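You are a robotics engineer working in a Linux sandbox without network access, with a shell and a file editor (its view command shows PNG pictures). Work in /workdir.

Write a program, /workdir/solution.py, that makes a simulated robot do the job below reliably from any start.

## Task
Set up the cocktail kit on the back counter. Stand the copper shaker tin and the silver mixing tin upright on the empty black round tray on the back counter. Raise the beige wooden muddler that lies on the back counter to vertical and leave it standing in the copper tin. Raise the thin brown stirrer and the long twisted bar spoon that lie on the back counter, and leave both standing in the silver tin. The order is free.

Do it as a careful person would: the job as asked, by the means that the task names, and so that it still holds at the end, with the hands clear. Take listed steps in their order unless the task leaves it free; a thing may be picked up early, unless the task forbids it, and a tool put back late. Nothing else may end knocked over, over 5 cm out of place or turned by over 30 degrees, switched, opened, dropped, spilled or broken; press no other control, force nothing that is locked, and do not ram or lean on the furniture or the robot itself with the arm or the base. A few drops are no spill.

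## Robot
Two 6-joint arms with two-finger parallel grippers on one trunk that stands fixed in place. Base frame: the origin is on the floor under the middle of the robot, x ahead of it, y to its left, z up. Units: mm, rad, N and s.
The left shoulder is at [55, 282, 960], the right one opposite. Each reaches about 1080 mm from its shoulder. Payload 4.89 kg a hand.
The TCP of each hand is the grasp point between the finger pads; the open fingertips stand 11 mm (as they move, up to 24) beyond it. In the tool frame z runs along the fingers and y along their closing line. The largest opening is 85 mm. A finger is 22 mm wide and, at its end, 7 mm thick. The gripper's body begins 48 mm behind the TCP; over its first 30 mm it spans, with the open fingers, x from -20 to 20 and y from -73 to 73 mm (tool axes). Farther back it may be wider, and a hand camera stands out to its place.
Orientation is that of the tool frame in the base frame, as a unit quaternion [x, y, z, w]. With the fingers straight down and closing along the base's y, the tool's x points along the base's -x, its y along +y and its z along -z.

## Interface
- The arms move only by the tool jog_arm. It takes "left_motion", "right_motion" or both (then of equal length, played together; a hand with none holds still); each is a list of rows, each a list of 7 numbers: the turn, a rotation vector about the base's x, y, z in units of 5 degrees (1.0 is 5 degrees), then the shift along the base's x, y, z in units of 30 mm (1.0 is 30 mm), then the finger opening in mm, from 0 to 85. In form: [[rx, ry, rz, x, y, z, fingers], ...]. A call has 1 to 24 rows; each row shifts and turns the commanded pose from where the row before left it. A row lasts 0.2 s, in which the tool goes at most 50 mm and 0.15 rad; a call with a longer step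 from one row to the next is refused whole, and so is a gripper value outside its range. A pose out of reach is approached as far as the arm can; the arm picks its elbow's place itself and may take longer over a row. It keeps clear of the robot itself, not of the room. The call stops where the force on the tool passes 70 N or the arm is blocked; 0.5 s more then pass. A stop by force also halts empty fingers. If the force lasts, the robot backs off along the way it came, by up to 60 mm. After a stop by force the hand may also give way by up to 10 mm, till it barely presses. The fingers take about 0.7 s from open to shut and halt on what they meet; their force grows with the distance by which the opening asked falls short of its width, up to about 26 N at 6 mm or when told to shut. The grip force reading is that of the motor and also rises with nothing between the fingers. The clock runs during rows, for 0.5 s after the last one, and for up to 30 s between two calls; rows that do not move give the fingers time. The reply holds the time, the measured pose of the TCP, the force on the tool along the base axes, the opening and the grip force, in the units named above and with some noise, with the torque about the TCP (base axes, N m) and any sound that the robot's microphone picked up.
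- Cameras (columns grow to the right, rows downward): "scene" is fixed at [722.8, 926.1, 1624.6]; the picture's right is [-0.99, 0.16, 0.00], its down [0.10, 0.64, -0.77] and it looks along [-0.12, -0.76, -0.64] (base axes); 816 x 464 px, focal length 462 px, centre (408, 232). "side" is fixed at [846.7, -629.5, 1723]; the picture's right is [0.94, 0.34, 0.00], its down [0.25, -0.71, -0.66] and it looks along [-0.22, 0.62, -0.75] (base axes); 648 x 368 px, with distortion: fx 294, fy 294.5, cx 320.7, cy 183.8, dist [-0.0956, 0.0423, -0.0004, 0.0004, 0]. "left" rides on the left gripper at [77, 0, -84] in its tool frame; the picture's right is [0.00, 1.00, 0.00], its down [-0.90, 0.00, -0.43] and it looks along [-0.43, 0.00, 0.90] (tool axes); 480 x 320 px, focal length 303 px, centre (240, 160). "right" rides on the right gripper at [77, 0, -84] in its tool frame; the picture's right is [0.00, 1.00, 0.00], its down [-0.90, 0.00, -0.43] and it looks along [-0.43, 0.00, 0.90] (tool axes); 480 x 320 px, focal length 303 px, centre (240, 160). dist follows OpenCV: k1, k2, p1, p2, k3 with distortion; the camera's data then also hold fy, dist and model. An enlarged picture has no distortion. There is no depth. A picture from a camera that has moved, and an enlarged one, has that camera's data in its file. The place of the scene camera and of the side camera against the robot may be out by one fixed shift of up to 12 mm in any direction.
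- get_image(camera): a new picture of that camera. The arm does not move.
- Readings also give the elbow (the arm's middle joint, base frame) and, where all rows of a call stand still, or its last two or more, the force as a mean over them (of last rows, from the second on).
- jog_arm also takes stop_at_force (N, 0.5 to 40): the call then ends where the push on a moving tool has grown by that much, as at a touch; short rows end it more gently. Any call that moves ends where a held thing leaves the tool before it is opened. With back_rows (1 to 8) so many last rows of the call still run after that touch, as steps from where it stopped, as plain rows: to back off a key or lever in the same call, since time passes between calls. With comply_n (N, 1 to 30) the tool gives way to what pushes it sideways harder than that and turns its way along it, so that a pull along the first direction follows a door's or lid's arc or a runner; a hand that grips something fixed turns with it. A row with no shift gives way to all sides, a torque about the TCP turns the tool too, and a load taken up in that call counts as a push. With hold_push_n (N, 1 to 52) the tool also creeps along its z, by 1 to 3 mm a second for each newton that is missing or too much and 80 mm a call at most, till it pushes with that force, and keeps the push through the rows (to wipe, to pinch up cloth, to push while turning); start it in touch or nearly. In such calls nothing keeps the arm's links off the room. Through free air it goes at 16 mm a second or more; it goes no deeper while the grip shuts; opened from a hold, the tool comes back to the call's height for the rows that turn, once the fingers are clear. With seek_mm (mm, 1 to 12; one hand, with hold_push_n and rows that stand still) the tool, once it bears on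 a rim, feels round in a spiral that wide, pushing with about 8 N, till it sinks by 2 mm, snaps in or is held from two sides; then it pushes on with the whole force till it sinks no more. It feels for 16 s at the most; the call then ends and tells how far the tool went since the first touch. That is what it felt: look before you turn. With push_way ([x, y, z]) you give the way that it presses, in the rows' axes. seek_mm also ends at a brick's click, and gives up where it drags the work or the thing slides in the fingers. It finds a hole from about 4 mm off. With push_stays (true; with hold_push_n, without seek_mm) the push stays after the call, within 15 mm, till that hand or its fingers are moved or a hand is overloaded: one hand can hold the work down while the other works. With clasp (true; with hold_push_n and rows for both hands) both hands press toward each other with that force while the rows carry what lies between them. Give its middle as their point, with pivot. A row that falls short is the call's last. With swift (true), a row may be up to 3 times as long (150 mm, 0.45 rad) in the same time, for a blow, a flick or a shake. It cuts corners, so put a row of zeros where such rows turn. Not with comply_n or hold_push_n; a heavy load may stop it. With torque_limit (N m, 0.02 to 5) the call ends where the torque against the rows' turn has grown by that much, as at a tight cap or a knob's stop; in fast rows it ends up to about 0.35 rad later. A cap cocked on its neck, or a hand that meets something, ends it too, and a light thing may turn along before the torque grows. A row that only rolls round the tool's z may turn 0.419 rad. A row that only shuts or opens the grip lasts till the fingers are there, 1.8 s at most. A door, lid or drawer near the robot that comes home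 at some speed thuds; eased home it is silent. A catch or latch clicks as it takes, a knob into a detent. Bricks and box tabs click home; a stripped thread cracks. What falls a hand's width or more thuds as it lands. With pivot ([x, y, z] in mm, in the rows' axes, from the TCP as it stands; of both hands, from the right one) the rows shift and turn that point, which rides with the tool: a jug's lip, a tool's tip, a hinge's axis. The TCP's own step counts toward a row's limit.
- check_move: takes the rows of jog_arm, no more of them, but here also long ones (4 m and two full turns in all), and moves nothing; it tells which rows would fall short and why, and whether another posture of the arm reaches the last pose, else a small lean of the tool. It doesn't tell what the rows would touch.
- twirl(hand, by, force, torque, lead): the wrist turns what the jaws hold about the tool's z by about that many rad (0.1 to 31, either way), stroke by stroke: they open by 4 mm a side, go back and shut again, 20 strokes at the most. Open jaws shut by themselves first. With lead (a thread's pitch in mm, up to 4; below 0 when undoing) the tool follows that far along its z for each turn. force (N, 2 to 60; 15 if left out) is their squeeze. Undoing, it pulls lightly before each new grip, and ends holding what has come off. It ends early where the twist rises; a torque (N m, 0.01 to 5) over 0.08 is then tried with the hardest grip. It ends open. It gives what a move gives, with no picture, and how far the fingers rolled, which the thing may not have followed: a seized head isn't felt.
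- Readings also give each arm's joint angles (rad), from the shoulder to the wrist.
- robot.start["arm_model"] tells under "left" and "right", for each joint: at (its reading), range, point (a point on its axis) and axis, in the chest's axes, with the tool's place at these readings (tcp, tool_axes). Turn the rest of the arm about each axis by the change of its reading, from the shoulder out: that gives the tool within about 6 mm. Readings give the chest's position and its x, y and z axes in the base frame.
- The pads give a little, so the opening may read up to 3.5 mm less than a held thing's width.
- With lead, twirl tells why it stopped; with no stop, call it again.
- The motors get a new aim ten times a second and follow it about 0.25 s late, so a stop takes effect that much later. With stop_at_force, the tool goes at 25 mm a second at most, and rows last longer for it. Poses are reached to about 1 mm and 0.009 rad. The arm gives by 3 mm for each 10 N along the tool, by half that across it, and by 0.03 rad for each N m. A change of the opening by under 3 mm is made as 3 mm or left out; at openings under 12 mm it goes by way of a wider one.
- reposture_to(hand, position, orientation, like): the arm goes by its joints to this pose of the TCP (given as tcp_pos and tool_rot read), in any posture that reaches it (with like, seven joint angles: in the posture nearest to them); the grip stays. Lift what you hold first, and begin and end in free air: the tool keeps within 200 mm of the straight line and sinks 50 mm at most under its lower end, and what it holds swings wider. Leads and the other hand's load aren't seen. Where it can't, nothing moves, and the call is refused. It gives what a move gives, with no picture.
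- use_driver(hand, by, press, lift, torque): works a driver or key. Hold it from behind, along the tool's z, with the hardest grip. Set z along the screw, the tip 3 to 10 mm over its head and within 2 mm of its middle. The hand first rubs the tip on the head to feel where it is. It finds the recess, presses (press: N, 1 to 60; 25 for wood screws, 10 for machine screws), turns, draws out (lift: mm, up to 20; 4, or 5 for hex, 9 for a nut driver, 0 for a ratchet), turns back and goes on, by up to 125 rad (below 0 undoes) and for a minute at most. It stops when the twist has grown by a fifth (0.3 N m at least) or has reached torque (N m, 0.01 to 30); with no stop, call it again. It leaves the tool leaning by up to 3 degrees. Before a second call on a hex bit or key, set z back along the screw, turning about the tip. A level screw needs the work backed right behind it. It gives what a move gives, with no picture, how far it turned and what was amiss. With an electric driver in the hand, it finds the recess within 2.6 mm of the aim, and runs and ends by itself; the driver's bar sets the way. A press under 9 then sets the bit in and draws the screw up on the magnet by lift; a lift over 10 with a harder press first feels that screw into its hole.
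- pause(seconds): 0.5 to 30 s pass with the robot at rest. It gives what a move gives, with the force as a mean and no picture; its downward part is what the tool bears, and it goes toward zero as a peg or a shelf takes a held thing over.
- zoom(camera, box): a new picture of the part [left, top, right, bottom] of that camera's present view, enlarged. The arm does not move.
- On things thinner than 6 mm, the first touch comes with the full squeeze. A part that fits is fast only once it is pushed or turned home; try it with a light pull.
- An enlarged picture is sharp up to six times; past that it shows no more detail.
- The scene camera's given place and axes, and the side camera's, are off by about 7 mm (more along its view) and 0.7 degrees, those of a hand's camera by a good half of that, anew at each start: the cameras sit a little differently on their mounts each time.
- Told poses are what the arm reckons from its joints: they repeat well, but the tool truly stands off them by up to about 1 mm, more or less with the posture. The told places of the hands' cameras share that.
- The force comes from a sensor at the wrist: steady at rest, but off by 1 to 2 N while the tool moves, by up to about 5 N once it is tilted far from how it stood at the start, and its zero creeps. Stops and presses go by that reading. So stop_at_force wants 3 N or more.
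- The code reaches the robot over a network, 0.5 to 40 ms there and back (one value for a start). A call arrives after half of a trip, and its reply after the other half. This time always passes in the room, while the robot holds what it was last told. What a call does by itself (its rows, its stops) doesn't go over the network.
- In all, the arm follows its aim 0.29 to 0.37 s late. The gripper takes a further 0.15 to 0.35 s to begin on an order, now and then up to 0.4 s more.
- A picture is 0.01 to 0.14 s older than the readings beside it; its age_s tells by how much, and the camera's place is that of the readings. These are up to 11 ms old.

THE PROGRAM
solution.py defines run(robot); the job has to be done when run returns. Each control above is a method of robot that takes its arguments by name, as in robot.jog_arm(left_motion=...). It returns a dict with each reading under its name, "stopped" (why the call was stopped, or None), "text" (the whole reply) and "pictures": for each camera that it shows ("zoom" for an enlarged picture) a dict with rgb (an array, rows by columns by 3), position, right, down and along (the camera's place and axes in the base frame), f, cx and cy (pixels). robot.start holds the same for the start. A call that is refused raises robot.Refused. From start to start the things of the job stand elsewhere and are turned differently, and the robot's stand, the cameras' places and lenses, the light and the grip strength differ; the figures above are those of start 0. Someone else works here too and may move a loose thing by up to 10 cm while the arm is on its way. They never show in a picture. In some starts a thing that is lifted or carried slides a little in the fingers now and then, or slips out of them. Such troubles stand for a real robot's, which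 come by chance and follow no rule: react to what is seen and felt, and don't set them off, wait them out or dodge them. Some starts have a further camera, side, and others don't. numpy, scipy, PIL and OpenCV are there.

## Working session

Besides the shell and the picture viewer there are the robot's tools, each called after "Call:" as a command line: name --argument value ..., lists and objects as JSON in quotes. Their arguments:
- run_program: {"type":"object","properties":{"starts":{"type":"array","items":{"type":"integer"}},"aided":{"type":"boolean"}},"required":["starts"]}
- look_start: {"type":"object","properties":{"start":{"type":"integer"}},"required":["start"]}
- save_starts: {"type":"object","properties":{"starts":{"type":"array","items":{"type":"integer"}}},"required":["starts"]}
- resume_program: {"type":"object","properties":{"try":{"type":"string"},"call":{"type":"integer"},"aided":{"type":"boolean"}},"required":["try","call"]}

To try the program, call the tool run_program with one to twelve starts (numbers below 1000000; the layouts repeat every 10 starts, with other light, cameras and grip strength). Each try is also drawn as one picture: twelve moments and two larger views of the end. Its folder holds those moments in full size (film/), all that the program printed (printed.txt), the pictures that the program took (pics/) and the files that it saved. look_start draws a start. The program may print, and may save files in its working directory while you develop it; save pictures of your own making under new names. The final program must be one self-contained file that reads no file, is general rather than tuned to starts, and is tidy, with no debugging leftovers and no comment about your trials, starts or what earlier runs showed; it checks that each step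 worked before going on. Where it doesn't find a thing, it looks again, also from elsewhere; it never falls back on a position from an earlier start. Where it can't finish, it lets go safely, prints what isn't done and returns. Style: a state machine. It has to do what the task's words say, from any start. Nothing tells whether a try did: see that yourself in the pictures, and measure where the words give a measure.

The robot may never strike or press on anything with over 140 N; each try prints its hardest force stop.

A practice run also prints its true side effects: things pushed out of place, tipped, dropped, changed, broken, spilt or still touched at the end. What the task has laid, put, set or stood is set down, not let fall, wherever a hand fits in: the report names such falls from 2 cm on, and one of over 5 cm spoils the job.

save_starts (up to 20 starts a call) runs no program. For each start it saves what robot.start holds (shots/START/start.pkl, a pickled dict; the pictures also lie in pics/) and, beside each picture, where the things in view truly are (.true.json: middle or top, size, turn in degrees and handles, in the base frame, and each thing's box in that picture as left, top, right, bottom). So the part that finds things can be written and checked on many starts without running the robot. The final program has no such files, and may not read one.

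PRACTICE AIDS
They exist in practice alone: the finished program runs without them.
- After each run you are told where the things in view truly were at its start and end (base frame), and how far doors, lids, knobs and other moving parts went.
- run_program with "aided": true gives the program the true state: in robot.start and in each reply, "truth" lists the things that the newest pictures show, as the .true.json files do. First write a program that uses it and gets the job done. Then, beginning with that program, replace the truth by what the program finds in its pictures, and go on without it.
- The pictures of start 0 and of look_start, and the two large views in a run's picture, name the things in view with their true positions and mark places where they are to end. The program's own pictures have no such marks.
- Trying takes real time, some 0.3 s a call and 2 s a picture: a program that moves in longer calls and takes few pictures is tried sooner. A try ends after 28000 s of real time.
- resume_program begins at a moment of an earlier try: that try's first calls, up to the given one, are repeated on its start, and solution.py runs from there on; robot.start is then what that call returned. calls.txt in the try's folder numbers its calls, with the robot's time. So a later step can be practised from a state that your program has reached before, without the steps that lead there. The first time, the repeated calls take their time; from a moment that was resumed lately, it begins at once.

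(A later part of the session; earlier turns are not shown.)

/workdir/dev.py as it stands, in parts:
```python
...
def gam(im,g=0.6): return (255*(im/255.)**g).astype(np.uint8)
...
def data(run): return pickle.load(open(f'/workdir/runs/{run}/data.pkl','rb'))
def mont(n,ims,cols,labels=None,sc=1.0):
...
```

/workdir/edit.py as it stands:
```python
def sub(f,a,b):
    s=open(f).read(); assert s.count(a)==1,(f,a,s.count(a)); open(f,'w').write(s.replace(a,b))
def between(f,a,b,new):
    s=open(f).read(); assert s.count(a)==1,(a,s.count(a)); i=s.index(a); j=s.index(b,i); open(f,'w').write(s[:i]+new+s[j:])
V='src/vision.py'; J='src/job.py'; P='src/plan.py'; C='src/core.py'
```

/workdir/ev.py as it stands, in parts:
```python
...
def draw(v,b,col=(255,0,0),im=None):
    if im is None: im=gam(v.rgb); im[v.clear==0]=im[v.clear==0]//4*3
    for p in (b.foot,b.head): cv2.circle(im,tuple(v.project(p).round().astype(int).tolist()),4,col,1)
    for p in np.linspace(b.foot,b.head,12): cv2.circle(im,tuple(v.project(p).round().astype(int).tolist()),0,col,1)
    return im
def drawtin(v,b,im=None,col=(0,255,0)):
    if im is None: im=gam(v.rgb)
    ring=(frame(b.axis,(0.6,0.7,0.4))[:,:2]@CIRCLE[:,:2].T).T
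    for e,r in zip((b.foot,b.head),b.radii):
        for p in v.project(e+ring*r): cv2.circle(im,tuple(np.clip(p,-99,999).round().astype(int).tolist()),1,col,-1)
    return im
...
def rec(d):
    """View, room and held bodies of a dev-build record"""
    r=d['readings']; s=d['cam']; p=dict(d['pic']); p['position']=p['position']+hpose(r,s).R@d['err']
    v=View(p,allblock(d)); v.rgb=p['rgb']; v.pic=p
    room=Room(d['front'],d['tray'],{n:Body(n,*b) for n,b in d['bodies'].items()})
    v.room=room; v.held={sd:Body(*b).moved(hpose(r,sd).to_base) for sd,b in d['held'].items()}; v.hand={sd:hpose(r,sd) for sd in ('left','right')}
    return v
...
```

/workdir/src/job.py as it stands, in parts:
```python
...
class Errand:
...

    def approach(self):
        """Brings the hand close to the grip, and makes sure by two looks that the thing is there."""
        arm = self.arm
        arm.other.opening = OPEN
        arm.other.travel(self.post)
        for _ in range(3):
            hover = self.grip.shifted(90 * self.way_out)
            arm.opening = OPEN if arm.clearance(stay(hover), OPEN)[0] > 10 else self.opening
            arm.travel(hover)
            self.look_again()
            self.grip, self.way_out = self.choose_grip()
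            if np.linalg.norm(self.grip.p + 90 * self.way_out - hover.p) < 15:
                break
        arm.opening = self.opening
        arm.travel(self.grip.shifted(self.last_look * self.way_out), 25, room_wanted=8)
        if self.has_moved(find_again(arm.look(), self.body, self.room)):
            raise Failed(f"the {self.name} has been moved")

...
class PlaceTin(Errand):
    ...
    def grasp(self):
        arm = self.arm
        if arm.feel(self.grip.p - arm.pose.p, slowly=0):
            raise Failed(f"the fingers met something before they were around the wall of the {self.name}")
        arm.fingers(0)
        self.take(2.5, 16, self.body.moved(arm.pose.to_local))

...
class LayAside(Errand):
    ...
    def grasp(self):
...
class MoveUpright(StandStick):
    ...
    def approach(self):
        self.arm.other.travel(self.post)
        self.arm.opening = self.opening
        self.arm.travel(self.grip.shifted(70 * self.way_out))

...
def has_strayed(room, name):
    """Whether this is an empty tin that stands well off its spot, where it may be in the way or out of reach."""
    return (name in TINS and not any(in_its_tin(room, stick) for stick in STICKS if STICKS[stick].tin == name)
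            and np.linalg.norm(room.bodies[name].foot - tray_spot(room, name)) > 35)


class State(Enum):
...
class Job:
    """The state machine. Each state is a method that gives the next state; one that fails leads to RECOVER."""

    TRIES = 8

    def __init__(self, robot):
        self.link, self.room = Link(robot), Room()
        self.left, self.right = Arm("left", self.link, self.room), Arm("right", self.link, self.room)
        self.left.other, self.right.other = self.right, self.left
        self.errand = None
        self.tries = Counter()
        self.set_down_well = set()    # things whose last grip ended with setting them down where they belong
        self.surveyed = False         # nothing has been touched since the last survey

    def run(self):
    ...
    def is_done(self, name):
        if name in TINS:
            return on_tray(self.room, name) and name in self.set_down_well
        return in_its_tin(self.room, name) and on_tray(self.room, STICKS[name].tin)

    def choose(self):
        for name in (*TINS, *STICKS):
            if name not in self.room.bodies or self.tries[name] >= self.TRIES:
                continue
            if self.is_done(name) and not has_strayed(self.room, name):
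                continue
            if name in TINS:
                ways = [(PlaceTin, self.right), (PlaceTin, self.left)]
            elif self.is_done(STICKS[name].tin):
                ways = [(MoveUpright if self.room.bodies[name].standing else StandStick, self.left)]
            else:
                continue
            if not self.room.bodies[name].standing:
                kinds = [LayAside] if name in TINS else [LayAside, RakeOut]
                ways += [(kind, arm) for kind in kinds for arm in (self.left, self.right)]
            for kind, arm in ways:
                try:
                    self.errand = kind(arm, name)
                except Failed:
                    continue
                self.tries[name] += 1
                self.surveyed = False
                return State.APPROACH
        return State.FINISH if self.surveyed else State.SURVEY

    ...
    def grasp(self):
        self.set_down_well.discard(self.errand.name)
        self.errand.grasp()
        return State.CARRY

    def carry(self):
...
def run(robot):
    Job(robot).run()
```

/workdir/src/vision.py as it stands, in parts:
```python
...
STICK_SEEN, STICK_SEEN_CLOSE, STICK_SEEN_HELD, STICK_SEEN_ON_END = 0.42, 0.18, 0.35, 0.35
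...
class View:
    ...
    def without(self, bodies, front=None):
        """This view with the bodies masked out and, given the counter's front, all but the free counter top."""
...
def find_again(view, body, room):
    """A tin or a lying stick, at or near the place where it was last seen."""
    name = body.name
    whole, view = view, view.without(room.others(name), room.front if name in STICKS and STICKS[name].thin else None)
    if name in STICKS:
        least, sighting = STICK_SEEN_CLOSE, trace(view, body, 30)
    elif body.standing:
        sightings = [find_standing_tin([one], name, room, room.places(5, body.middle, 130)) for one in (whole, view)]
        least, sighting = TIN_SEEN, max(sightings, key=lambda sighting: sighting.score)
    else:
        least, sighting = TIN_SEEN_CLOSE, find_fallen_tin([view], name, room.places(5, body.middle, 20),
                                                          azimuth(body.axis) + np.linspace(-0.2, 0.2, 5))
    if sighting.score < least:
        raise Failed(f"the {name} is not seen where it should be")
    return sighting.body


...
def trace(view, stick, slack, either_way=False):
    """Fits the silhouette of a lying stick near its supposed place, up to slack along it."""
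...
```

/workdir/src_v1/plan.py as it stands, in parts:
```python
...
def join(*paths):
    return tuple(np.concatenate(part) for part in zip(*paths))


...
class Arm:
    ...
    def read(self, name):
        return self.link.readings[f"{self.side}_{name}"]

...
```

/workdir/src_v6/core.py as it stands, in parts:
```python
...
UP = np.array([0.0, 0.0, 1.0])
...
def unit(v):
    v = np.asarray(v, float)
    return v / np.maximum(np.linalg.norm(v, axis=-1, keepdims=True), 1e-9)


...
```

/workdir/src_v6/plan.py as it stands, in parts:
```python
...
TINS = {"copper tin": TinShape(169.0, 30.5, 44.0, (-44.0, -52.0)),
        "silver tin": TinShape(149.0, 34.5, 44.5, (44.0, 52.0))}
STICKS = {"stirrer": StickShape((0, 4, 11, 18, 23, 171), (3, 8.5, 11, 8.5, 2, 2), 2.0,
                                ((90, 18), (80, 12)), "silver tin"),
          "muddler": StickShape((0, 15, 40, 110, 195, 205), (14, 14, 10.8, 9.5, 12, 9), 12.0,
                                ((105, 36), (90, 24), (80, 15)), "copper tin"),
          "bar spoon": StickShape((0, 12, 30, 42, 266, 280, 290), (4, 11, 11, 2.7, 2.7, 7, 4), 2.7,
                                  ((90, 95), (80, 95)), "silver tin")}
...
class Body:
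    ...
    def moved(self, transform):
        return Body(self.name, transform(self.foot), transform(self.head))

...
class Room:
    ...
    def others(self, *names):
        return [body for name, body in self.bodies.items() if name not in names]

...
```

Call:
run_program --starts '[81,93,94,95,96,97,98,99,100,101,102,103]'

```text
start 81: the program ran to its end; ended at 273 s after 131 calls; force stops 0; side effects: none; picture: runs/021_start81/film.png
truly, at the start (base frame, mm): copper shaker tin middle [567.0, 70.0, 985.0], turned -124.0 degrees; medium round tray middle [636.0, -351.0, 913.0], turned 3.0 degrees; mixing tin middle [704.0, 16.0, 975.0], turned 77.0 degrees; muddler middle [581.0, 267.0, 914.0], turned -94.0 degrees; drink stirrer middle [721.0, 320.0, 902.0], turned 84.0 degrees; bar spoon middle [660.0, 250.0, 904.0], turned -90.0 degrees
truly, at the end (base frame, mm): copper shaker tin middle [586.0, -403.0, 990.0], turned -125.0 degrees; medium round tray middle [636.0, -351.0, 913.0], turned 3.0 degrees; mixing tin middle [674.0, -298.0, 980.0], turned 66.0 degrees; muddler middle [582.0, -404.0, 1011.0], turned -42.0 degrees; drink stirrer middle [678.0, -307.0, 987.0], turned 153.0 degrees; bar spoon middle [704.0, -312.0, 1040.0], turned 145.0 degrees
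The cocktail kit is set up.

start 93: the program ran to its end; ended at 482 s after 246 calls; force stops 0; side effects: none; picture: runs/021_start93/film.png
truly, at the start (base frame, mm): copper shaker tin middle [598.0, 28.0, 985.0], turned -42.0 degrees; medium round tray middle [665.0, -270.0, 913.0], turned -90.0 degrees; mixing tin middle [762.0, 122.0, 975.0], turned 7.0 degrees; muddler middle [537.0, 236.0, 914.0], turned 106.0 degrees; drink stirrer middle [745.0, 360.0, 902.0], turned 116.0 degrees; bar spoon middle [643.0, 398.0, 904.0], turned -90.0 degrees
truly, at the end (base frame, mm): copper shaker tin middle [616.0, -321.0, 990.0], turned -41.0 degrees; medium round tray middle [665.0, -270.0, 913.0], turned -90.0 degrees; mixing tin middle [705.0, -218.0, 980.0], turned 12.0 degrees; muddler middle [615.0, -318.0, 1011.0], turned -34.0 degrees; drink stirrer middle [745.0, 360.0, 902.0], turned 116.0 degrees; bar spoon middle [735.0, -230.0, 1040.0], turned 153.0 degrees; water glass middle [666.0, -584.0, 1053.0], turned -129.0 degrees
CARRY: the silver tin has slid in the fingers
APPROACH: the silver tin has been moved
APPROACH: there is no room to grip the stirrer
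APPROACH: there is no room to grip the stirrer
APPROACH: there is no room to grip the stirrer
APPROACH: there is no room to grip the stirrer
APPROACH: there is no room to grip the stirrer
APPROACH: there is no room to grip the stirrer
APPROACH: there is no room to grip the stirrer
APPROACH: there is no room to grip the stirrer
Not done: stirrer.

start 94: the program ran to its end; ended at 289 s after 146 calls; force stops 0; side effects: none; picture: runs/021_start94/film.png
truly, at the start (base frame, mm): copper shaker tin middle [626.0, 28.0, 985.0], turned -64.0 degrees; medium round tray middle [680.0, -273.0, 913.0], turned -3.0 degrees; mixing tin middle [772.0, 9.0, 975.0], turned -135.0 degrees; muddler middle [585.0, 434.0, 914.0], turned 108.0 degrees; drink stirrer middle [784.0, 352.0, 902.0], turned 64.0 degrees; bar spoon middle [690.0, 209.0, 904.0], turned 9.0 degrees
truly, at the end (base frame, mm): copper shaker tin middle [636.0, -326.0, 990.0], turned -64.0 degrees; medium round tray middle [680.0, -273.0, 913.0], turned -3.0 degrees; mixing tin middle [728.0, -215.0, 980.0], turned -137.0 degrees; muddler middle [648.0, -327.0, 1011.0], turned 150.0 degrees; drink stirrer middle [732.0, -222.0, 987.0], turned 151.0 degrees; bar spoon middle [759.0, -227.0, 1041.0], turned 148.0 degrees; water glass middle [716.0, -584.0, 1053.0], turned -129.0 degrees
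APPROACH: the copper tin has been moved
The cocktail kit is set up.

start 95: the program ran to its end; ended at 282 s after 133 calls; force stops 0; side effects: none; picture: runs/021_start95/film.png
truly, at the start (base frame, mm): copper shaker tin middle [589.0, 55.0, 985.0], turned -156.0 degrees; medium round tray middle [715.0, -220.0, 913.0], turned -90.0 degrees; mixing tin middle [731.0, 114.0, 975.0], turned -37.0 degrees; muddler middle [623.0, 236.0, 913.0], turned -6.0 degrees; drink stirrer middle [778.0, 302.0, 902.0], turned 84.0 degrees; bar spoon middle [685.0, 434.0, 904.0], turned -178.0 degrees
truly, at the end (base frame, mm): copper shaker tin middle [667.0, -275.0, 990.0], turned -151.0 degrees; medium round tray middle [715.0, -220.0, 913.0], turned -90.0 degrees; mixing tin middle [754.0, -170.0, 980.0], turned -60.0 degrees; muddler middle [677.0, -281.0, 1011.0], turned 153.0 degrees; drink stirrer middle [758.0, -177.0, 987.0], turned 151.0 degrees; bar spoon middle [787.0, -175.0, 1041.0], turned 155.0 degrees; water glass middle [716.0, -534.0, 1053.0], turned -129.0 degrees; water glass middle [657.0, -584.0, 1053.0], turned -93.0 degrees
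The cocktail kit is set up.

start 96: the program ran to its end; ended at 267 s after 131 calls; force stops 0; side effects: none; picture: runs/021_start96/film.png
truly, at the start (base frame, mm): copper shaker tin middle [616.0, -8.0, 985.0], turned 100.0 degrees; medium round tray middle [715.0, -270.0, 913.0], turned -90.0 degrees; mixing tin middle [762.0, -24.0, 975.0], turned -15.0 degrees; muddler middle [603.0, 158.0, 914.0], turned -120.0 degrees; drink stirrer middle [766.0, 161.0, 902.0], turned 154.0 degrees; bar spoon middle [694.0, 460.0, 904.0], turned 80.0 degrees
truly, at the end (base frame, mm): copper shaker tin middle [665.0, -323.0, 990.0], turned 98.0 degrees; medium round tray middle [715.0, -270.0, 913.0], turned -90.0 degrees; mixing tin middle [754.0, -219.0, 980.0], turned -14.0 degrees; muddler middle [677.0, -326.0, 1011.0], turned 151.0 degrees; drink stirrer middle [765.0, -232.0, 990.0], turned 148.0 degrees; bar spoon middle [781.0, -236.0, 1040.0], turned 142.0 degrees; water glass middle [716.0, -584.0, 1053.0], turned -129.0 degrees
The cocktail kit is set up.

start 97: the program ran to its end; ended at 299 s after 145 calls; force stops 0; side effects: none; picture: runs/021_start97/film.png
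truly, at the start (base frame, mm): copper shaker tin middle [598.0, -17.0, 985.0], turned -165.0 degrees; medium round tray middle [665.0, -270.0, 913.0], turned -90.0 degrees; mixing tin middle [753.0, 18.0, 975.0], turned -143.0 degrees; muddler middle [560.0, 244.0, 914.0], turned 73.0 degrees; drink stirrer middle [754.0, 215.0, 902.0], turned -92.0 degrees; bar spoon middle [660.0, 300.0, 904.0], turned -90.0 degrees
truly, at the end (base frame, mm): copper shaker tin middle [615.0, -317.0, 990.0], turned -167.0 degrees; medium round tray middle [665.0, -270.0, 913.0], turned -90.0 degrees; mixing tin middle [704.0, -213.0, 980.0], turned -141.0 degrees; muddler middle [625.0, -323.0, 1011.0], turned 152.0 degrees; drink stirrer middle [713.0, -214.0, 987.0], turned 152.0 degrees; bar spoon middle [727.0, -238.0, 1041.0], turned 150.0 degrees; water glass middle [666.0, -584.0, 1053.0], turned -129.0 degrees
APPROACH: the stirrer has been moved
The cocktail kit is set up.

start 98: the program ran to its end; ended at 499 s after 242 calls; force stops 0; side effects: none; picture: runs/021_start98/film.png
truly, at the start (base frame, mm): copper shaker tin middle [638.0, 62.0, 985.0], turned -21.0 degrees; medium round tray middle [715.0, -270.0, 913.0], turned -90.0 degrees; mixing tin middle [808.0, -4.0, 975.0], turned -109.0 degrees; muddler middle [629.0, 212.0, 914.0], turned 143.0 degrees; drink stirrer middle [750.0, 329.0, 902.0], turned 4.0 degrees; bar spoon middle [677.0, 507.0, 904.0], turned -136.0 degrees
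truly, at the end (base frame, mm): copper shaker tin middle [670.0, -321.0, 990.0], turned -19.0 degrees; medium round tray middle [715.0, -270.0, 913.0], turned -90.0 degrees; mixing tin middle [755.0, -215.0, 980.0], turned -110.0 degrees; muddler middle [681.0, -330.0, 1012.0], turned 149.0 degrees; drink stirrer middle [727.0, 224.0, 902.0], turned 41.0 degrees; bar spoon middle [783.0, -231.0, 1040.0], turned 151.0 degrees; water glass middle [716.0, -584.0, 1053.0], turned -129.0 degrees
CARRY: the stirrer slipped out of the fingers
Left out: the left arm did not get to [ 654.  164. 1139.]: stopped in row 1 (left hand): the held thing left the tool; the commanded pose is now the measured one
APPROACH: the stirrer is not seen where it should be
APPROACH: the stirrer is not seen where it should be
APPROACH: the stirrer is not seen where it should be
APPROACH: the stirrer is not seen where it should be
APPROACH: the stirrer is not seen where it should be
APPROACH: the stirrer is not seen where it should be
APPROACH: the stirrer is not seen where it should be
Not done: stirrer.

start 99: the program ran to its end; ended at 344 s after 173 calls; force stops 0; side effects: none; picture: runs/021_start99/film.png
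truly, at the start (base frame, mm): copper shaker tin middle [615.0, -31.0, 985.0], turned 98.0 degrees; medium round tray middle [665.0, -270.0, 913.0], turned -90.0 degrees; mixing tin middle [747.0, 10.0, 975.0], turned -73.0 degrees; muddler middle [545.0, 355.0, 914.0], turned 69.0 degrees; drink stirrer middle [600.0, 150.0, 902.0], turned -162.0 degrees; bar spoon middle [659.0, 432.0, 904.0], turned -93.0 degrees
truly, at the end (base frame, mm): copper shaker tin middle [616.0, -320.0, 990.0], turned 98.0 degrees; medium round tray middle [665.0, -270.0, 913.0], turned -90.0 degrees; mixing tin middle [702.0, -216.0, 980.0], turned -75.0 degrees; muddler middle [629.0, -323.0, 1011.0], turned 154.0 degrees; drink stirrer middle [710.0, -217.0, 987.0], turned 155.0 degrees; bar spoon middle [731.0, -232.0, 1041.0], turned 162.0 degrees; water glass middle [666.0, -584.0, 1053.0], turned -129.0 degrees
CARRY: the bar spoon is not seen in line with the silver tin
The cocktail kit is set up.

start 100: the program ran to its end; ended at 369 s after 173 calls; force stops 0; side effects: none; picture: runs/021_start100/film.png
truly, at the start (base frame, mm): copper shaker tin middle [686.0, 96.0, 985.0], turned -62.0 degrees; medium round tray middle [724.0, -199.0, 913.0], turned 91.0 degrees; mixing tin middle [831.0, 54.0, 975.0], turned -70.0 degrees; muddler middle [704.0, 299.0, 914.0], turned 74.0 degrees; drink stirrer middle [853.0, 281.0, 902.0], turned 70.0 degrees; bar spoon middle [624.0, 421.0, 904.0], turned -96.0 degrees
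truly, at the end (base frame, mm): copper shaker tin middle [682.0, -253.0, 990.0], turned -48.0 degrees; medium round tray middle [724.0, -199.0, 913.0], turned 91.0 degrees; mixing tin middle [763.0, -147.0, 980.0], turned -81.0 degrees; muddler middle [694.0, -257.0, 1011.0], turned 161.0 degrees; drink stirrer middle [771.0, -148.0, 987.0], turned 156.0 degrees; bar spoon middle [787.0, -171.0, 1041.0], turned 152.0 degrees; water glass middle [766.0, -534.0, 1053.0], turned -129.0 degrees; water glass middle [707.0, -583.0, 1053.0], turned -93.0 degrees
CARRY: the muddler slipped out of the fingers
CARRY: the bar spoon slipped out of the fingers
The cocktail kit is set up.

start 101: the program ran to its end; ended at 270 s after 130 calls; force stops 0; side effects: none; picture: runs/021_start101/film.png
truly, at the start (base frame, mm): copper shaker tin middle [567.0, 70.0, 985.0], turned -124.0 degrees; medium round tray middle [636.0, -351.0, 913.0], turned 3.0 degrees; mixing tin middle [704.0, 16.0, 975.0], turned 77.0 degrees; muddler middle [581.0, 267.0, 914.0], turned -94.0 degrees; drink stirrer middle [721.0, 320.0, 902.0], turned 84.0 degrees; bar spoon middle [660.0, 250.0, 904.0], turned -90.0 degrees
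truly, at the end (base frame, mm): copper shaker tin middle [589.0, -400.0, 990.0], turned -127.0 degrees; medium round tray middle [636.0, -351.0, 913.0], turned 3.0 degrees; mixing tin middle [678.0, -296.0, 980.0], turned 71.0 degrees; muddler middle [585.0, -398.0, 1011.0], turned -33.0 degrees; drink stirrer middle [681.0, -305.0, 987.0], turned 158.0 degrees; bar spoon middle [708.0, -309.0, 1041.0], turned 147.0 degrees
The cocktail kit is set up.

start 102: the program ran to its end; ended at 325 s after 157 calls; force stops 0; side effects: none; picture: runs/021_start102/film.png
truly, at the start (base frame, mm): copper shaker tin middle [631.0, 52.0, 985.0], turned 164.0 degrees; medium round tray middle [693.0, -197.0, 913.0], turned 94.0 degrees; mixing tin middle [811.0, 114.0, 975.0], turned 167.0 degrees; muddler middle [597.0, 396.0, 914.0], turned 94.0 degrees; drink stirrer middle [799.0, 312.0, 902.0], turned 81.0 degrees; bar spoon middle [710.0, 300.0, 904.0], turned -90.0 degrees
truly, at the end (base frame, mm): copper shaker tin middle [651.0, -252.0, 990.0], turned 176.0 degrees; medium round tray middle [693.0, -197.0, 913.0], turned 94.0 degrees; mixing tin middle [736.0, -144.0, 980.0], turned 165.0 degrees; muddler middle [663.0, -251.0, 1011.0], turned 159.0 degrees; drink stirrer middle [750.0, -142.0, 989.0], turned 149.0 degrees; bar spoon middle [760.0, -168.0, 1040.0], turned 149.0 degrees; water glass middle [716.0, -584.0, 1053.0], turned -129.0 degrees
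CARRY: the bar spoon slipped out of the fingers
The cocktail kit is set up.

start 103: the program ran to its end; ended at 485 s after 226 calls; force stops 0; side effects: none; picture: runs/021_start103/film.png
truly, at the start (base frame, mm): copper shaker tin middle [598.0, 28.0, 985.0], turned -41.0 degrees; medium round tray middle [665.0, -270.0, 913.0], turned -90.0 degrees; mixing tin middle [762.0, 122.0, 975.0], turned 7.0 degrees; muddler middle [537.0, 236.0, 914.0], turned 106.0 degrees; drink stirrer middle [745.0, 360.0, 902.0], turned 116.0 degrees; bar spoon middle [643.0, 398.0, 904.0], turned -90.0 degrees
truly, at the end (base frame, mm): copper shaker tin middle [631.0, -306.0, 990.0], turned -5.0 degrees; medium round tray middle [665.0, -270.0, 913.0], turned -90.0 degrees; mixing tin middle [703.0, -217.0, 980.0], turned -21.0 degrees; muddler middle [641.0, -316.0, 1011.0], turned 150.0 degrees; drink stirrer middle [716.0, -214.0, 988.0], turned 139.0 degrees; bar spoon middle [724.0, -242.0, 1040.0], turned 139.0 degrees; water glass middle [666.0, -584.0, 1053.0], turned -129.0 degrees
APPROACH: there is no room to grip the stirrer
APPROACH: there is no room to grip the stirrer
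APPROACH: there is no room to grip the stirrer
APPROACH: there is no room to grip the stirrer
APPROACH: there is no room to grip the stirrer
APPROACH: there is no room to grip the stirrer
CARRY: the muddler slipped out of the fingers
The cocktail kit is set up.
```

```bash
cd /workdir; for s in 93 98; do echo "--- $s"; grep -v "find_lying\|find_standing\|find_tray" runs/021_start$s/log.txt | cut -c1-120 | awk "/stirrer/{s=1} s" | grep -E "^==.*(stirrer)|sti \[|FAILED|pic" | awk '/pic/{p=$0;next} {print $0, (/find_again|FAILED/?p:"")}' | sed -n 1,15p; done; grep "on_counter.*sti" runs/021_start93/log.txt | head -5 | cut -c1-100; python3 - <<'E'
from ev import *
ims=[];lab=[]
for run in('021_start93','021_start103','021_start98'):
    D=data(run); I=[i for i,d in enumerate(D) if d['cur']=='stirrer' and d['state']=='APPROACH']
    for i in (I[:1]+I[-1:] if run[-1]=='3' else I[2:4]):
        v=rec(D[i]); im=gam(v.rgb)
        for b in v.room.bodies.values():
            if b.name in STICKS: draw(v,b,im=im)
        ims.append(im); lab.append(f'{run[9:]} {i}')
mont('a',ims,3,lab,0.95)
E
```

```text
--- 93
== APPROACH ('StandStick', 'stirrer', 'left') 
      find_again sti [705, 440, 902]->[779, 286, 902]   pic 35 left
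FAILED there is no room to grip the stirrer   pic 35 left
== RECOVER ('StandStick', 'stirrer', 'left') 
      find_stick_on_counter 0.84/1.0 sti [703, 434, 902]->[777, 280, 902] 0.7s 
== APPROACH ('StandStick', 'stirrer', 'left') 
      find_again sti [705, 440, 902]->[780, 286, 902]   pic 40 left
FAILED there is no room to grip the stirrer   pic 40 left
== RECOVER ('StandStick', 'stirrer', 'left') 
      find_stick_on_counter 0.82/1.0 sti [703, 434, 902]->[777, 280, 902] 0.7s 
== APPROACH ('StandStick', 'stirrer', 'left') 
      find_again sti [705, 441, 902]->[779, 287, 902]   pic 45 left
FAILED there is no room to grip the stirrer   pic 45 left
== RECOVER ('StandStick', 'stirrer', 'left') 
      find_stick_on_counter 0.84/1.0 sti [703, 435, 902]->[777, 281, 902] 0.8s 
--- 98
== APPROACH ('StandStick', 'stirrer', 'left') 
      find_again sti [836, 338, 902]->[665, 325, 902]   pic 22 left
      find_again sti [836, 338, 902]->[665, 325, 902]   pic 23 left
== GRASP ('StandStick', 'stirrer', 'left') 
== CARRY ('StandStick', 'stirrer', 'left') 
FAILED the stirrer slipped out of the fingers   pic 23 left
== RECOVER ('StandStick', 'stirrer', 'left') 
      find_stick_on_counter 0.71/0.7 sti [701, 266, 902]->[674, 98, 902] 0.7s 
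== APPROACH ('StandStick', 'stirrer', 'left') 
FAILED the stirrer is not seen where it should be   pic 28 left
== RECOVER ('StandStick', 'stirrer', 'left') 
      find_stick_on_counter 0.75/0.7 sti [701, 266, 902]->[673, 97, 902] 0.7s 
== APPROACH ('StandStick', 'stirrer', 'left') 
FAILED the stirrer is not seen where it should be   pic 33 left
== RECOVER ('StandStick', 'stirrer', 'left') 
      find_stick_on_counter 0.82/1.0 sti [703, 434, 902]->[777, 280, 902] 1.2s
      find_stick_on_counter 0.83/1.0 sti [702, 434, 902]->[777, 280, 902] 1.2s
      find_stick_on_counter 0.81/1.0 sti [702, 434, 902]->[777, 280, 902] 0.7s
      find_stick_on_counter 0.83/1.0 sti [702, 434, 902]->[776, 280, 902] 0.7s
      find_stick_on_counter 0.84/1.0 sti [703, 434, 902]->[777, 280, 902] 0.7s
```

View /workdir/v/a.png

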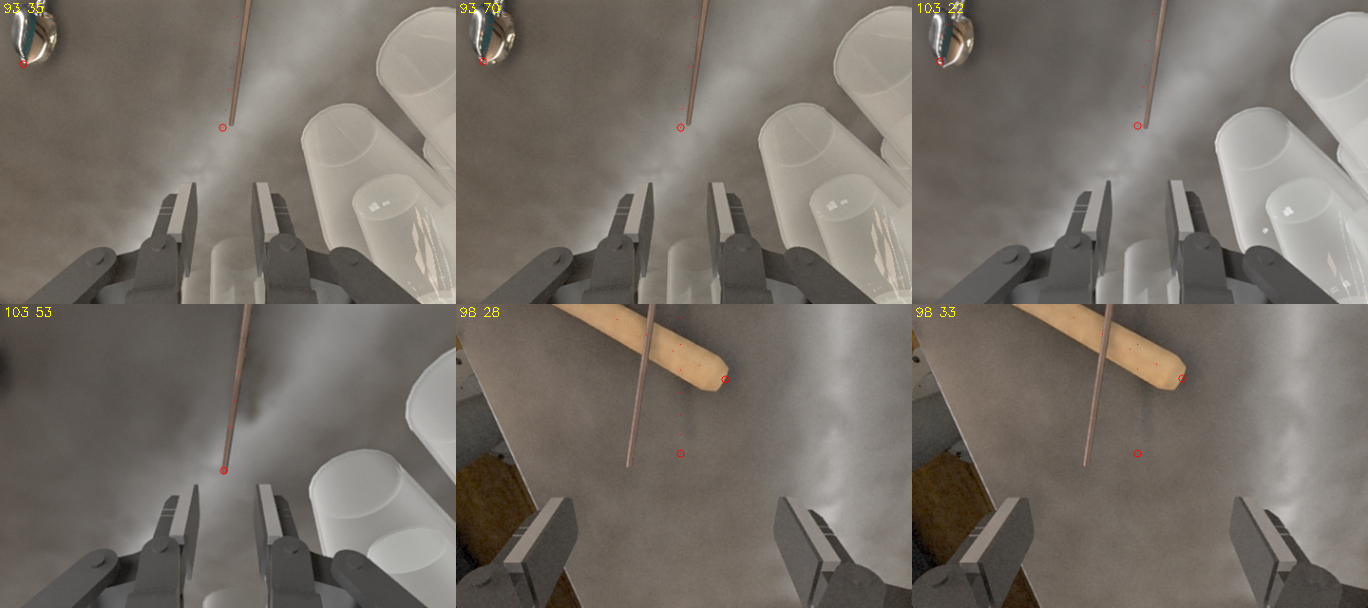

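```bash
cd /workdir && grep -B26 "FAILED" runs/021_start99/log.txt | grep -v "find_again\|find_standing" | cut -c1-110; echo; sed -n "/GRASP ('PlaceTin', 'copper/,/APPROACH ('PlaceTin', 'silver/p" runs/021_start103/log.txt | grep -v "pic\|again" | cut -c1-120
```

```text
      find_held_stick 0.33/1.0 bar [702, -205, 1112]->[721, -215, 1401] 0.1s
  220.0 r 2  [702.1, -423.4, 1315.8] F [0.7, 0.4, -0.3] gap 84.8   
  pic 33 right
      find_held_stick 0.24/1.0 bar [698, -202, 1113]->[723, -216, 1401] 0.1s
  221.4 r 2  [675.1, -383.2, 1308.4] F [0.9, -1.1, -0.8] gap 84.8   
  pic 34 right
      find_held_stick 0.31/1.0 bar [703, -204, 1112]->[721, -215, 1401] 0.1s
  223.1 r 2  [703.6, -424.0, 1314.6] F [0.6, 0.0, -0.3] gap 84.8   
  pic 35 right
      find_held_stick 0.24/1.0 bar [697, -201, 1113]->[724, -217, 1401] 0.1s
  224.4 r 2  [674.0, -382.1, 1308.1] F [1.7, -0.6, -1.7] gap 84.8   
  pic 36 right
      find_held_stick 0.32/1.0 bar [701, -204, 1112]->[721, -215, 1401] 0.1s
  225.8 r 2  [703.5, -424.2, 1314.8] F [1.0, -0.2, -0.8] gap 84.8   
FAILED the bar spoon is not seen in line with the silver tin

== GRASP ('PlaceTin', 'copper tin', 'right')
  32.8 r 7 feel [583.0, 67.3, 1057.3] F [-1.5, 1.2, 0.5] gap 36.4   
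  34.9 r 3  [582.8, 67.1, 1058.2] F [-1.5, 1.4, 2.4] gap 8.8   
== CARRY ('PlaceTin', 'copper tin', 'right')
  36.4 r 4  [582.9, 67.4, 1089.0] F [-1.3, 0.8, -2.3] gap 8.3   
      find_held_tin 0.43/1.0 cop [600, 31, 930]->[596, 30, 1099] 0.4s
  38.8 r 6  [590.2, -26.4, 1118.5] F [-1.3, 1.2, -2.0] gap 8.3   
      find_held_tin 0.45/1.0 cop [605, -64, 959]->[604, -64, 1128] 0.4s
  42.5 r 13  [601.4, -284.6, 1118.6] F [-1.0, 1.2, -2.1] gap 7.7   
      find_held_tin 0.48/1.0 cop [620, -320, 959]->[615, -322, 1128] 0.4s
      find_tray [ 661. -274.]
== SET_DOWN ('PlaceTin', 'copper tin', 'right')
  45.3 r 6 feel [601.8, -284.5, 1076.5] F [-1.1, 0.8, -1.6] gap 7.1   
  48.0 r 21 feel [601.4, -284.5, 1067.9] F [-1.2, 0.8, -1.3] gap 7.1 stopped in row 11 (right hand): the force on the to
  49.9 r 3  [601.4, -284.5, 1068.1] F [-1.0, 0.8, 1.0] gap 36.0   
== CHECK ('PlaceTin', 'copper tin', 'right')
  52.5 r 9  [601.4, -284.3, 1158.0] F [-1.4, 0.9, -0.1] gap 36.0   
      find_standing_tin 0.58/1.0 cop [632, -305, 905]->[632, -305, 1074] 0.1s
      find_standing_tin 0.58/1.0 cop [632, -305, 905]->[632, -305, 1074] 0.1s
== CHOOSE None
== APPROACH ('PlaceTin', 'silver tin', 'right')
```

```bash
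cd /workdir && python3 - <<'E'
import re,glob,collections
R=collections.defaultdict(list)
for f in sorted(glob.glob('runs/01[02689]_*/log.txt')+glob.glob('runs/02*/log.txt')):
    for m in re.finditer(r'find_held_stick (\S+)/\S+ (\w+)',open(f).read()): R[m[2]].append((float(m[1]),f[14:-8]))
for n,l in R.items(): l.sort(); print(n,len(l),'median',l[len(l)//2][0],' '.join('%.2f:%s'%x for x in l[:16]))
R=collections.defaultdict(list)
for f in sorted(glob.glob('runs/01[89]_*/log.txt')+glob.glob('runs/02*/log.txt')):
    st=None
    for l in open(f):
        if l.startswith('=='): st=l.split()[1]
        m=re.search(r'find_stick_in_tin (\S+)/\S+ (\w+)',l)
        if m and st=='CHECK': R[m[2]].append((float(m[1]),f[14:-8]))
for n,l in R.items(): l.sort(); print('in tin',n,len(l),'median',l[len(l)//2][0],' '.join('%.2f:%s'%x for x in l[:6]))
from ev import *
D=data('021_start99'); ims=[]
for i in (32,33):
    v=rec(D[i]); ims.append(gam(v.rgb))
D=data('021_start103'); v=rec(D[10]); ims.append(drawtin(v,v.held['right']))
mont('a',ims,3,['99/32','99/33','103/10'],0.95)
E
```

```text
sti 89 median 0.7 0.24:41 0.24:41 0.29:41 0.29:41 0.29:41 0.54:100 0.55:36 0.56:51 0.61:77 0.62:49 0.63:53 0.63:74 0.64:21 0.64:27 0.64:63 0.65:30
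mud 90 median 0.63 0.48:28 0.48:35 0.49:38 0.51:52 0.52:34 0.53:45 0.53:92 0.54:40 0.55:36 0.55:45 0.56:51 0.56:55 0.57:32 0.57:86 0.57:93 0.58:39
bar 111 median 0.59 0.24:99 0.24:99 0.31:99 0.32:99 0.33:99 0.51:100 0.51:75 0.52:85 0.54:36 0.54:40 0.54:51 0.54:77 0.55:36 0.55:49 0.55:69 0.55:80
in tin sti 46 median 0.6 0.52:64 0.52:72 0.54:66 0.55:102 0.56:103 0.56:65
in tin mud 48 median 0.68 0.64:65 0.64:80 0.64:85 0.64:96 0.64:99 0.65:102
in tin bar 47 median 0.87 0.73:58 0.81:79 0.82:63 0.82:71 0.82:92 0.83:76
```

View /workdir/v/a.png

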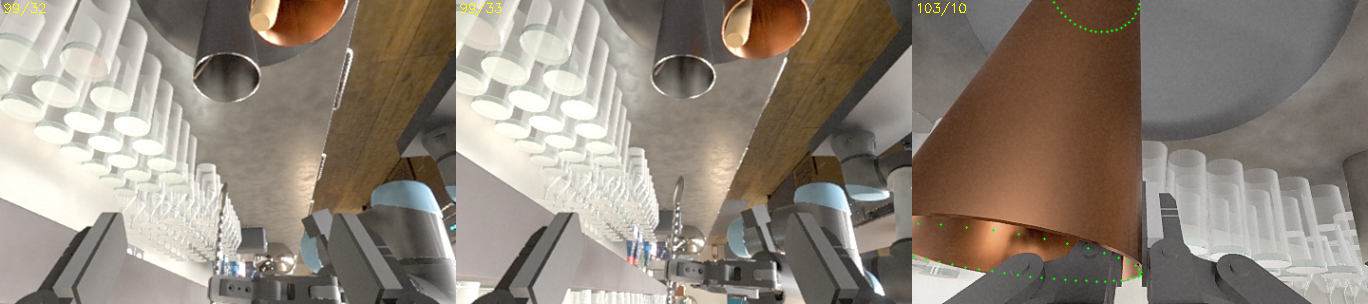

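```bash
cd /workdir && python3 - <<'E'
from edit import *
between(J,'''    def choose(self):
        for name in (*TINS''','''    def approach(self):
        self.errand.approach()''','''    def ways(self, name):
        """The errands that would get on with this thing, as (name, kind, arm), the most direct first."""
        body = self.room.bodies.get(name)
        if body is None or self.tries[name] >= self.TRIES or self.is_done(name) and not has_strayed(self.room, name):
            return []
        if name in TINS:
            ways, helps = [(name, PlaceTin, self.right), (name, PlaceTin, self.left)], [LayAside]
        elif self.is_done(STICKS[name].tin):
            ways, helps = [(name, MoveUpright if body.standing else StandStick, self.left)], [LayAside, RakeOut]
        else:
            return []
        return ways + [(name, kind, arm) for kind in helps for arm in (self.left, self.right) if not body.standing]

    def choose(self):
        """Picks the next errand. After two tries in vain it turns to another way, after three to another thing."""
        ways = [way for name in (*TINS, *STICKS) for way in self.ways(name)]
        for way in sorted(ways, key=lambda way: (self.in_vain[way[0]] // 3, ways.index(self.ways(way[0])[0]),
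                                                 self.in_vain[way] // 2)):
            name, kind, arm = way
            try:
                self.errand = kind(arm, name)
            except Failed:
                continue
            self.tries[name] += 1
            self.in_vain.update([name, way])
            self.surveyed = False
            return State.APPROACH
        return State.FINISH if self.surveyed else State.SURVEY

''')
between(J,'''        ways = [way for name in (*TINS, *STICKS) for way in self.ways(name)]''','''        return State.FINISH if self.surveyed''','''        for name in sorted((*TINS, *STICKS), key=lambda name: self.in_vain[name] // 3):
            for kind, arm in sorted(self.ways(name), key=lambda way: self.in_vain[name, way] // 2):
                try:
                    self.errand = kind(arm, name)
                except Failed:
                    continue
                self.tries[name] += 1
                self.in_vain.update([name, (name, (kind, arm))])
                self.surveyed = False
                return State.APPROACH
''')
between(J,'''        """The errands that would get on with this thing''','''    def choose(self):''','''        """The kinds of errand, each with its arm, that would get on with this thing; the most direct first."""
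        body = self.room.bodies.get(name)
        if body is None or self.tries[name] >= self.TRIES or self.is_done(name) and not has_strayed(self.room, name):
            return []
        if name in TINS:
            ways, helps = [(PlaceTin, self.right), (PlaceTin, self.left)], [LayAside]
        elif self.is_done(STICKS[name].tin):
            ways, helps = [(MoveUpright if body.standing else StandStick, self.left)], [LayAside, RakeOut]
        else:
            return []
        return ways + [(kind, arm) for kind in helps for arm in (self.left, self.right) if not body.standing]

''')
sub(J,"    TRIES = 8\n","    TRIES = 12\n")
sub(J,'''        self.tries = Counter()
''','''        self.tries = Counter()
        self.in_vain = Counter()      # tries since anything was last gripped, by thing and by way
''')
sub(J,'''        self.errand.grasp()
        return State.CARRY''','''        self.errand.grasp()
        self.in_vain.clear()
        return State.CARRY''')
sub(V,'''        least, sighting = STICK_SEEN_CLOSE, trace(view, body, 30)
''','''        least, sighting = STICK_SEEN_CLOSE, trace(view, body, 30)
        if sighting.score < least:    # a stick that is propped up shows beside its place
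            across = unit(np.cross(UP, body.axis))
            sightings = [trace(view, body.moved(lambda p: p + aside * across), 30) for aside in (-24, -12, 12, 24)]
            least, sighting = STICK_SEEN, max(sightings, key=lambda sighting: sighting.score)
''')
E
cat > t44.py <<'E'
from ev import *
import re,glob
for f in sorted(glob.glob('runs/01[89]_*/log.txt')+glob.glob('runs/02*/log.txt')):
    L=open(f).read(); I=[int(re.findall(r'pic (\d+)',L[:m.start()])[-1]) for m in re.finditer(r'FAILED the (stirrer|bar spoon|muddler) is not seen where',L)][:3]
    if not I: continue
    D=data(f.split('/')[1])
    for i in I:
        v=rec(D[i]); b=v.room.bodies[D[i]['cur']]; w=v.without(v.room.others(b.name),v.room.front if STICKS[b.name].thin else None); ac=unit(np.cross(UP,b.axis))
        S=[trace(w,b.moved(lambda p:p+a*ac),30) for a in (0,-24,-12,12,24)]; s=max(S,key=lambda s:s.score)
        print(f[5:-8],i,b.name,[round(s.score,2) for s in S],s.body.foot.round(),s.body.head.round())
E
python3 t44.py
```

```text
018_start60 25 stirrer [0.0, 0.0, 0.0, 0.0, 0.0] [834. 408. 902.] [821. 238. 902.]
018_start64 27 bar spoon [0.0, 0.0, 0.0, 0.0, 0.0] [887. 242. 903.] [599. 206. 903.]
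019_start71 19 stirrer [0.0, 0.0, 0.0, 0.0, 0.0] [697. 451. 902.] [685. 280. 902.]
019_start80 27 bar spoon [0.0, 0.65, 0.57, 0.0, 0.0] [626. 242. 903.] [662. 529. 903.]
020_start89 19 stirrer [0.0, 0.59, 0.26, 0.0, 0.0] [522.  95. 902.] [685. 149. 902.]
021_start98 28 stirrer [0.0, 0.54, 0.0, 0.0, 0.01] [699. 267. 902.] [637. 107. 902.]
021_start98 33 stirrer [0.0, 0.5, 0.0, 0.0, 0.0] [699. 266. 902.] [637. 107. 902.]
021_start98 38 stirrer [0.0, 0.51, 0.0, 0.0, 0.0] [699. 268. 902.] [638. 108. 902.]
```

```bash
cd /workdir && ls && cat build.sh && wc -l src/*.py
```

```text
__pycache__
build.sh
cal.py
dev.py
edit.py
ev.py
fuzz.py
lib0.py
m1.py
m1h.py
m2.py
mock.py
mock2.py
mont.py
pics
runs
shift.py
shots
solution.py
src
src_v1
src_v2
src_v3
src_v4
src_v5
src_v6
st.py
start0
summ.py
t10.py
t11.py
t12.py
t2.py
t20.py
t21.py
t22.py
t23.py
t24.py
t25.py
t26.py
t27.py
t28.py
t29.py
t3.py
t30.py
t31.py
t32.py
t33.py
t34.py
t35.py
t4.py
t40.py
t41.py
t42.py
t43.py
t44.py
t5.py
t6.py
t7.py
t8.py
t9.py
t_kin.py
v
#!/bin/bash
# build.sh [dev | fault PT PS SEED]
cd /workdir; cat src/core.py src/plan.py src/vision.py src/job.py > solution.py
[ -n "$1" ] && cat src/devtail.py >> solution.py
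[ "$1" = fault ] && { echo "PT, PS, SEED = $2, $3, $4" >> solution.py; cat src/faulttail.py >> solution.py; }
python3 -m py_compile solution.py && wc -l solution.py
[ "$1" = test ] && cat src/testtail.py >> solution.py; true
   189 src/core.py
    44 src/devtail.py
    24 src/exp1.py
    21 src/exp2.py
    17 src/exphead.py
    26 src/faulttail.py
   733 src/job.py
   357 src/plan.py
   171 src/proto.py
    14 src/testtail.py
    53 src/testtail_old.py
   498 src/vision.py
  2147 total
```

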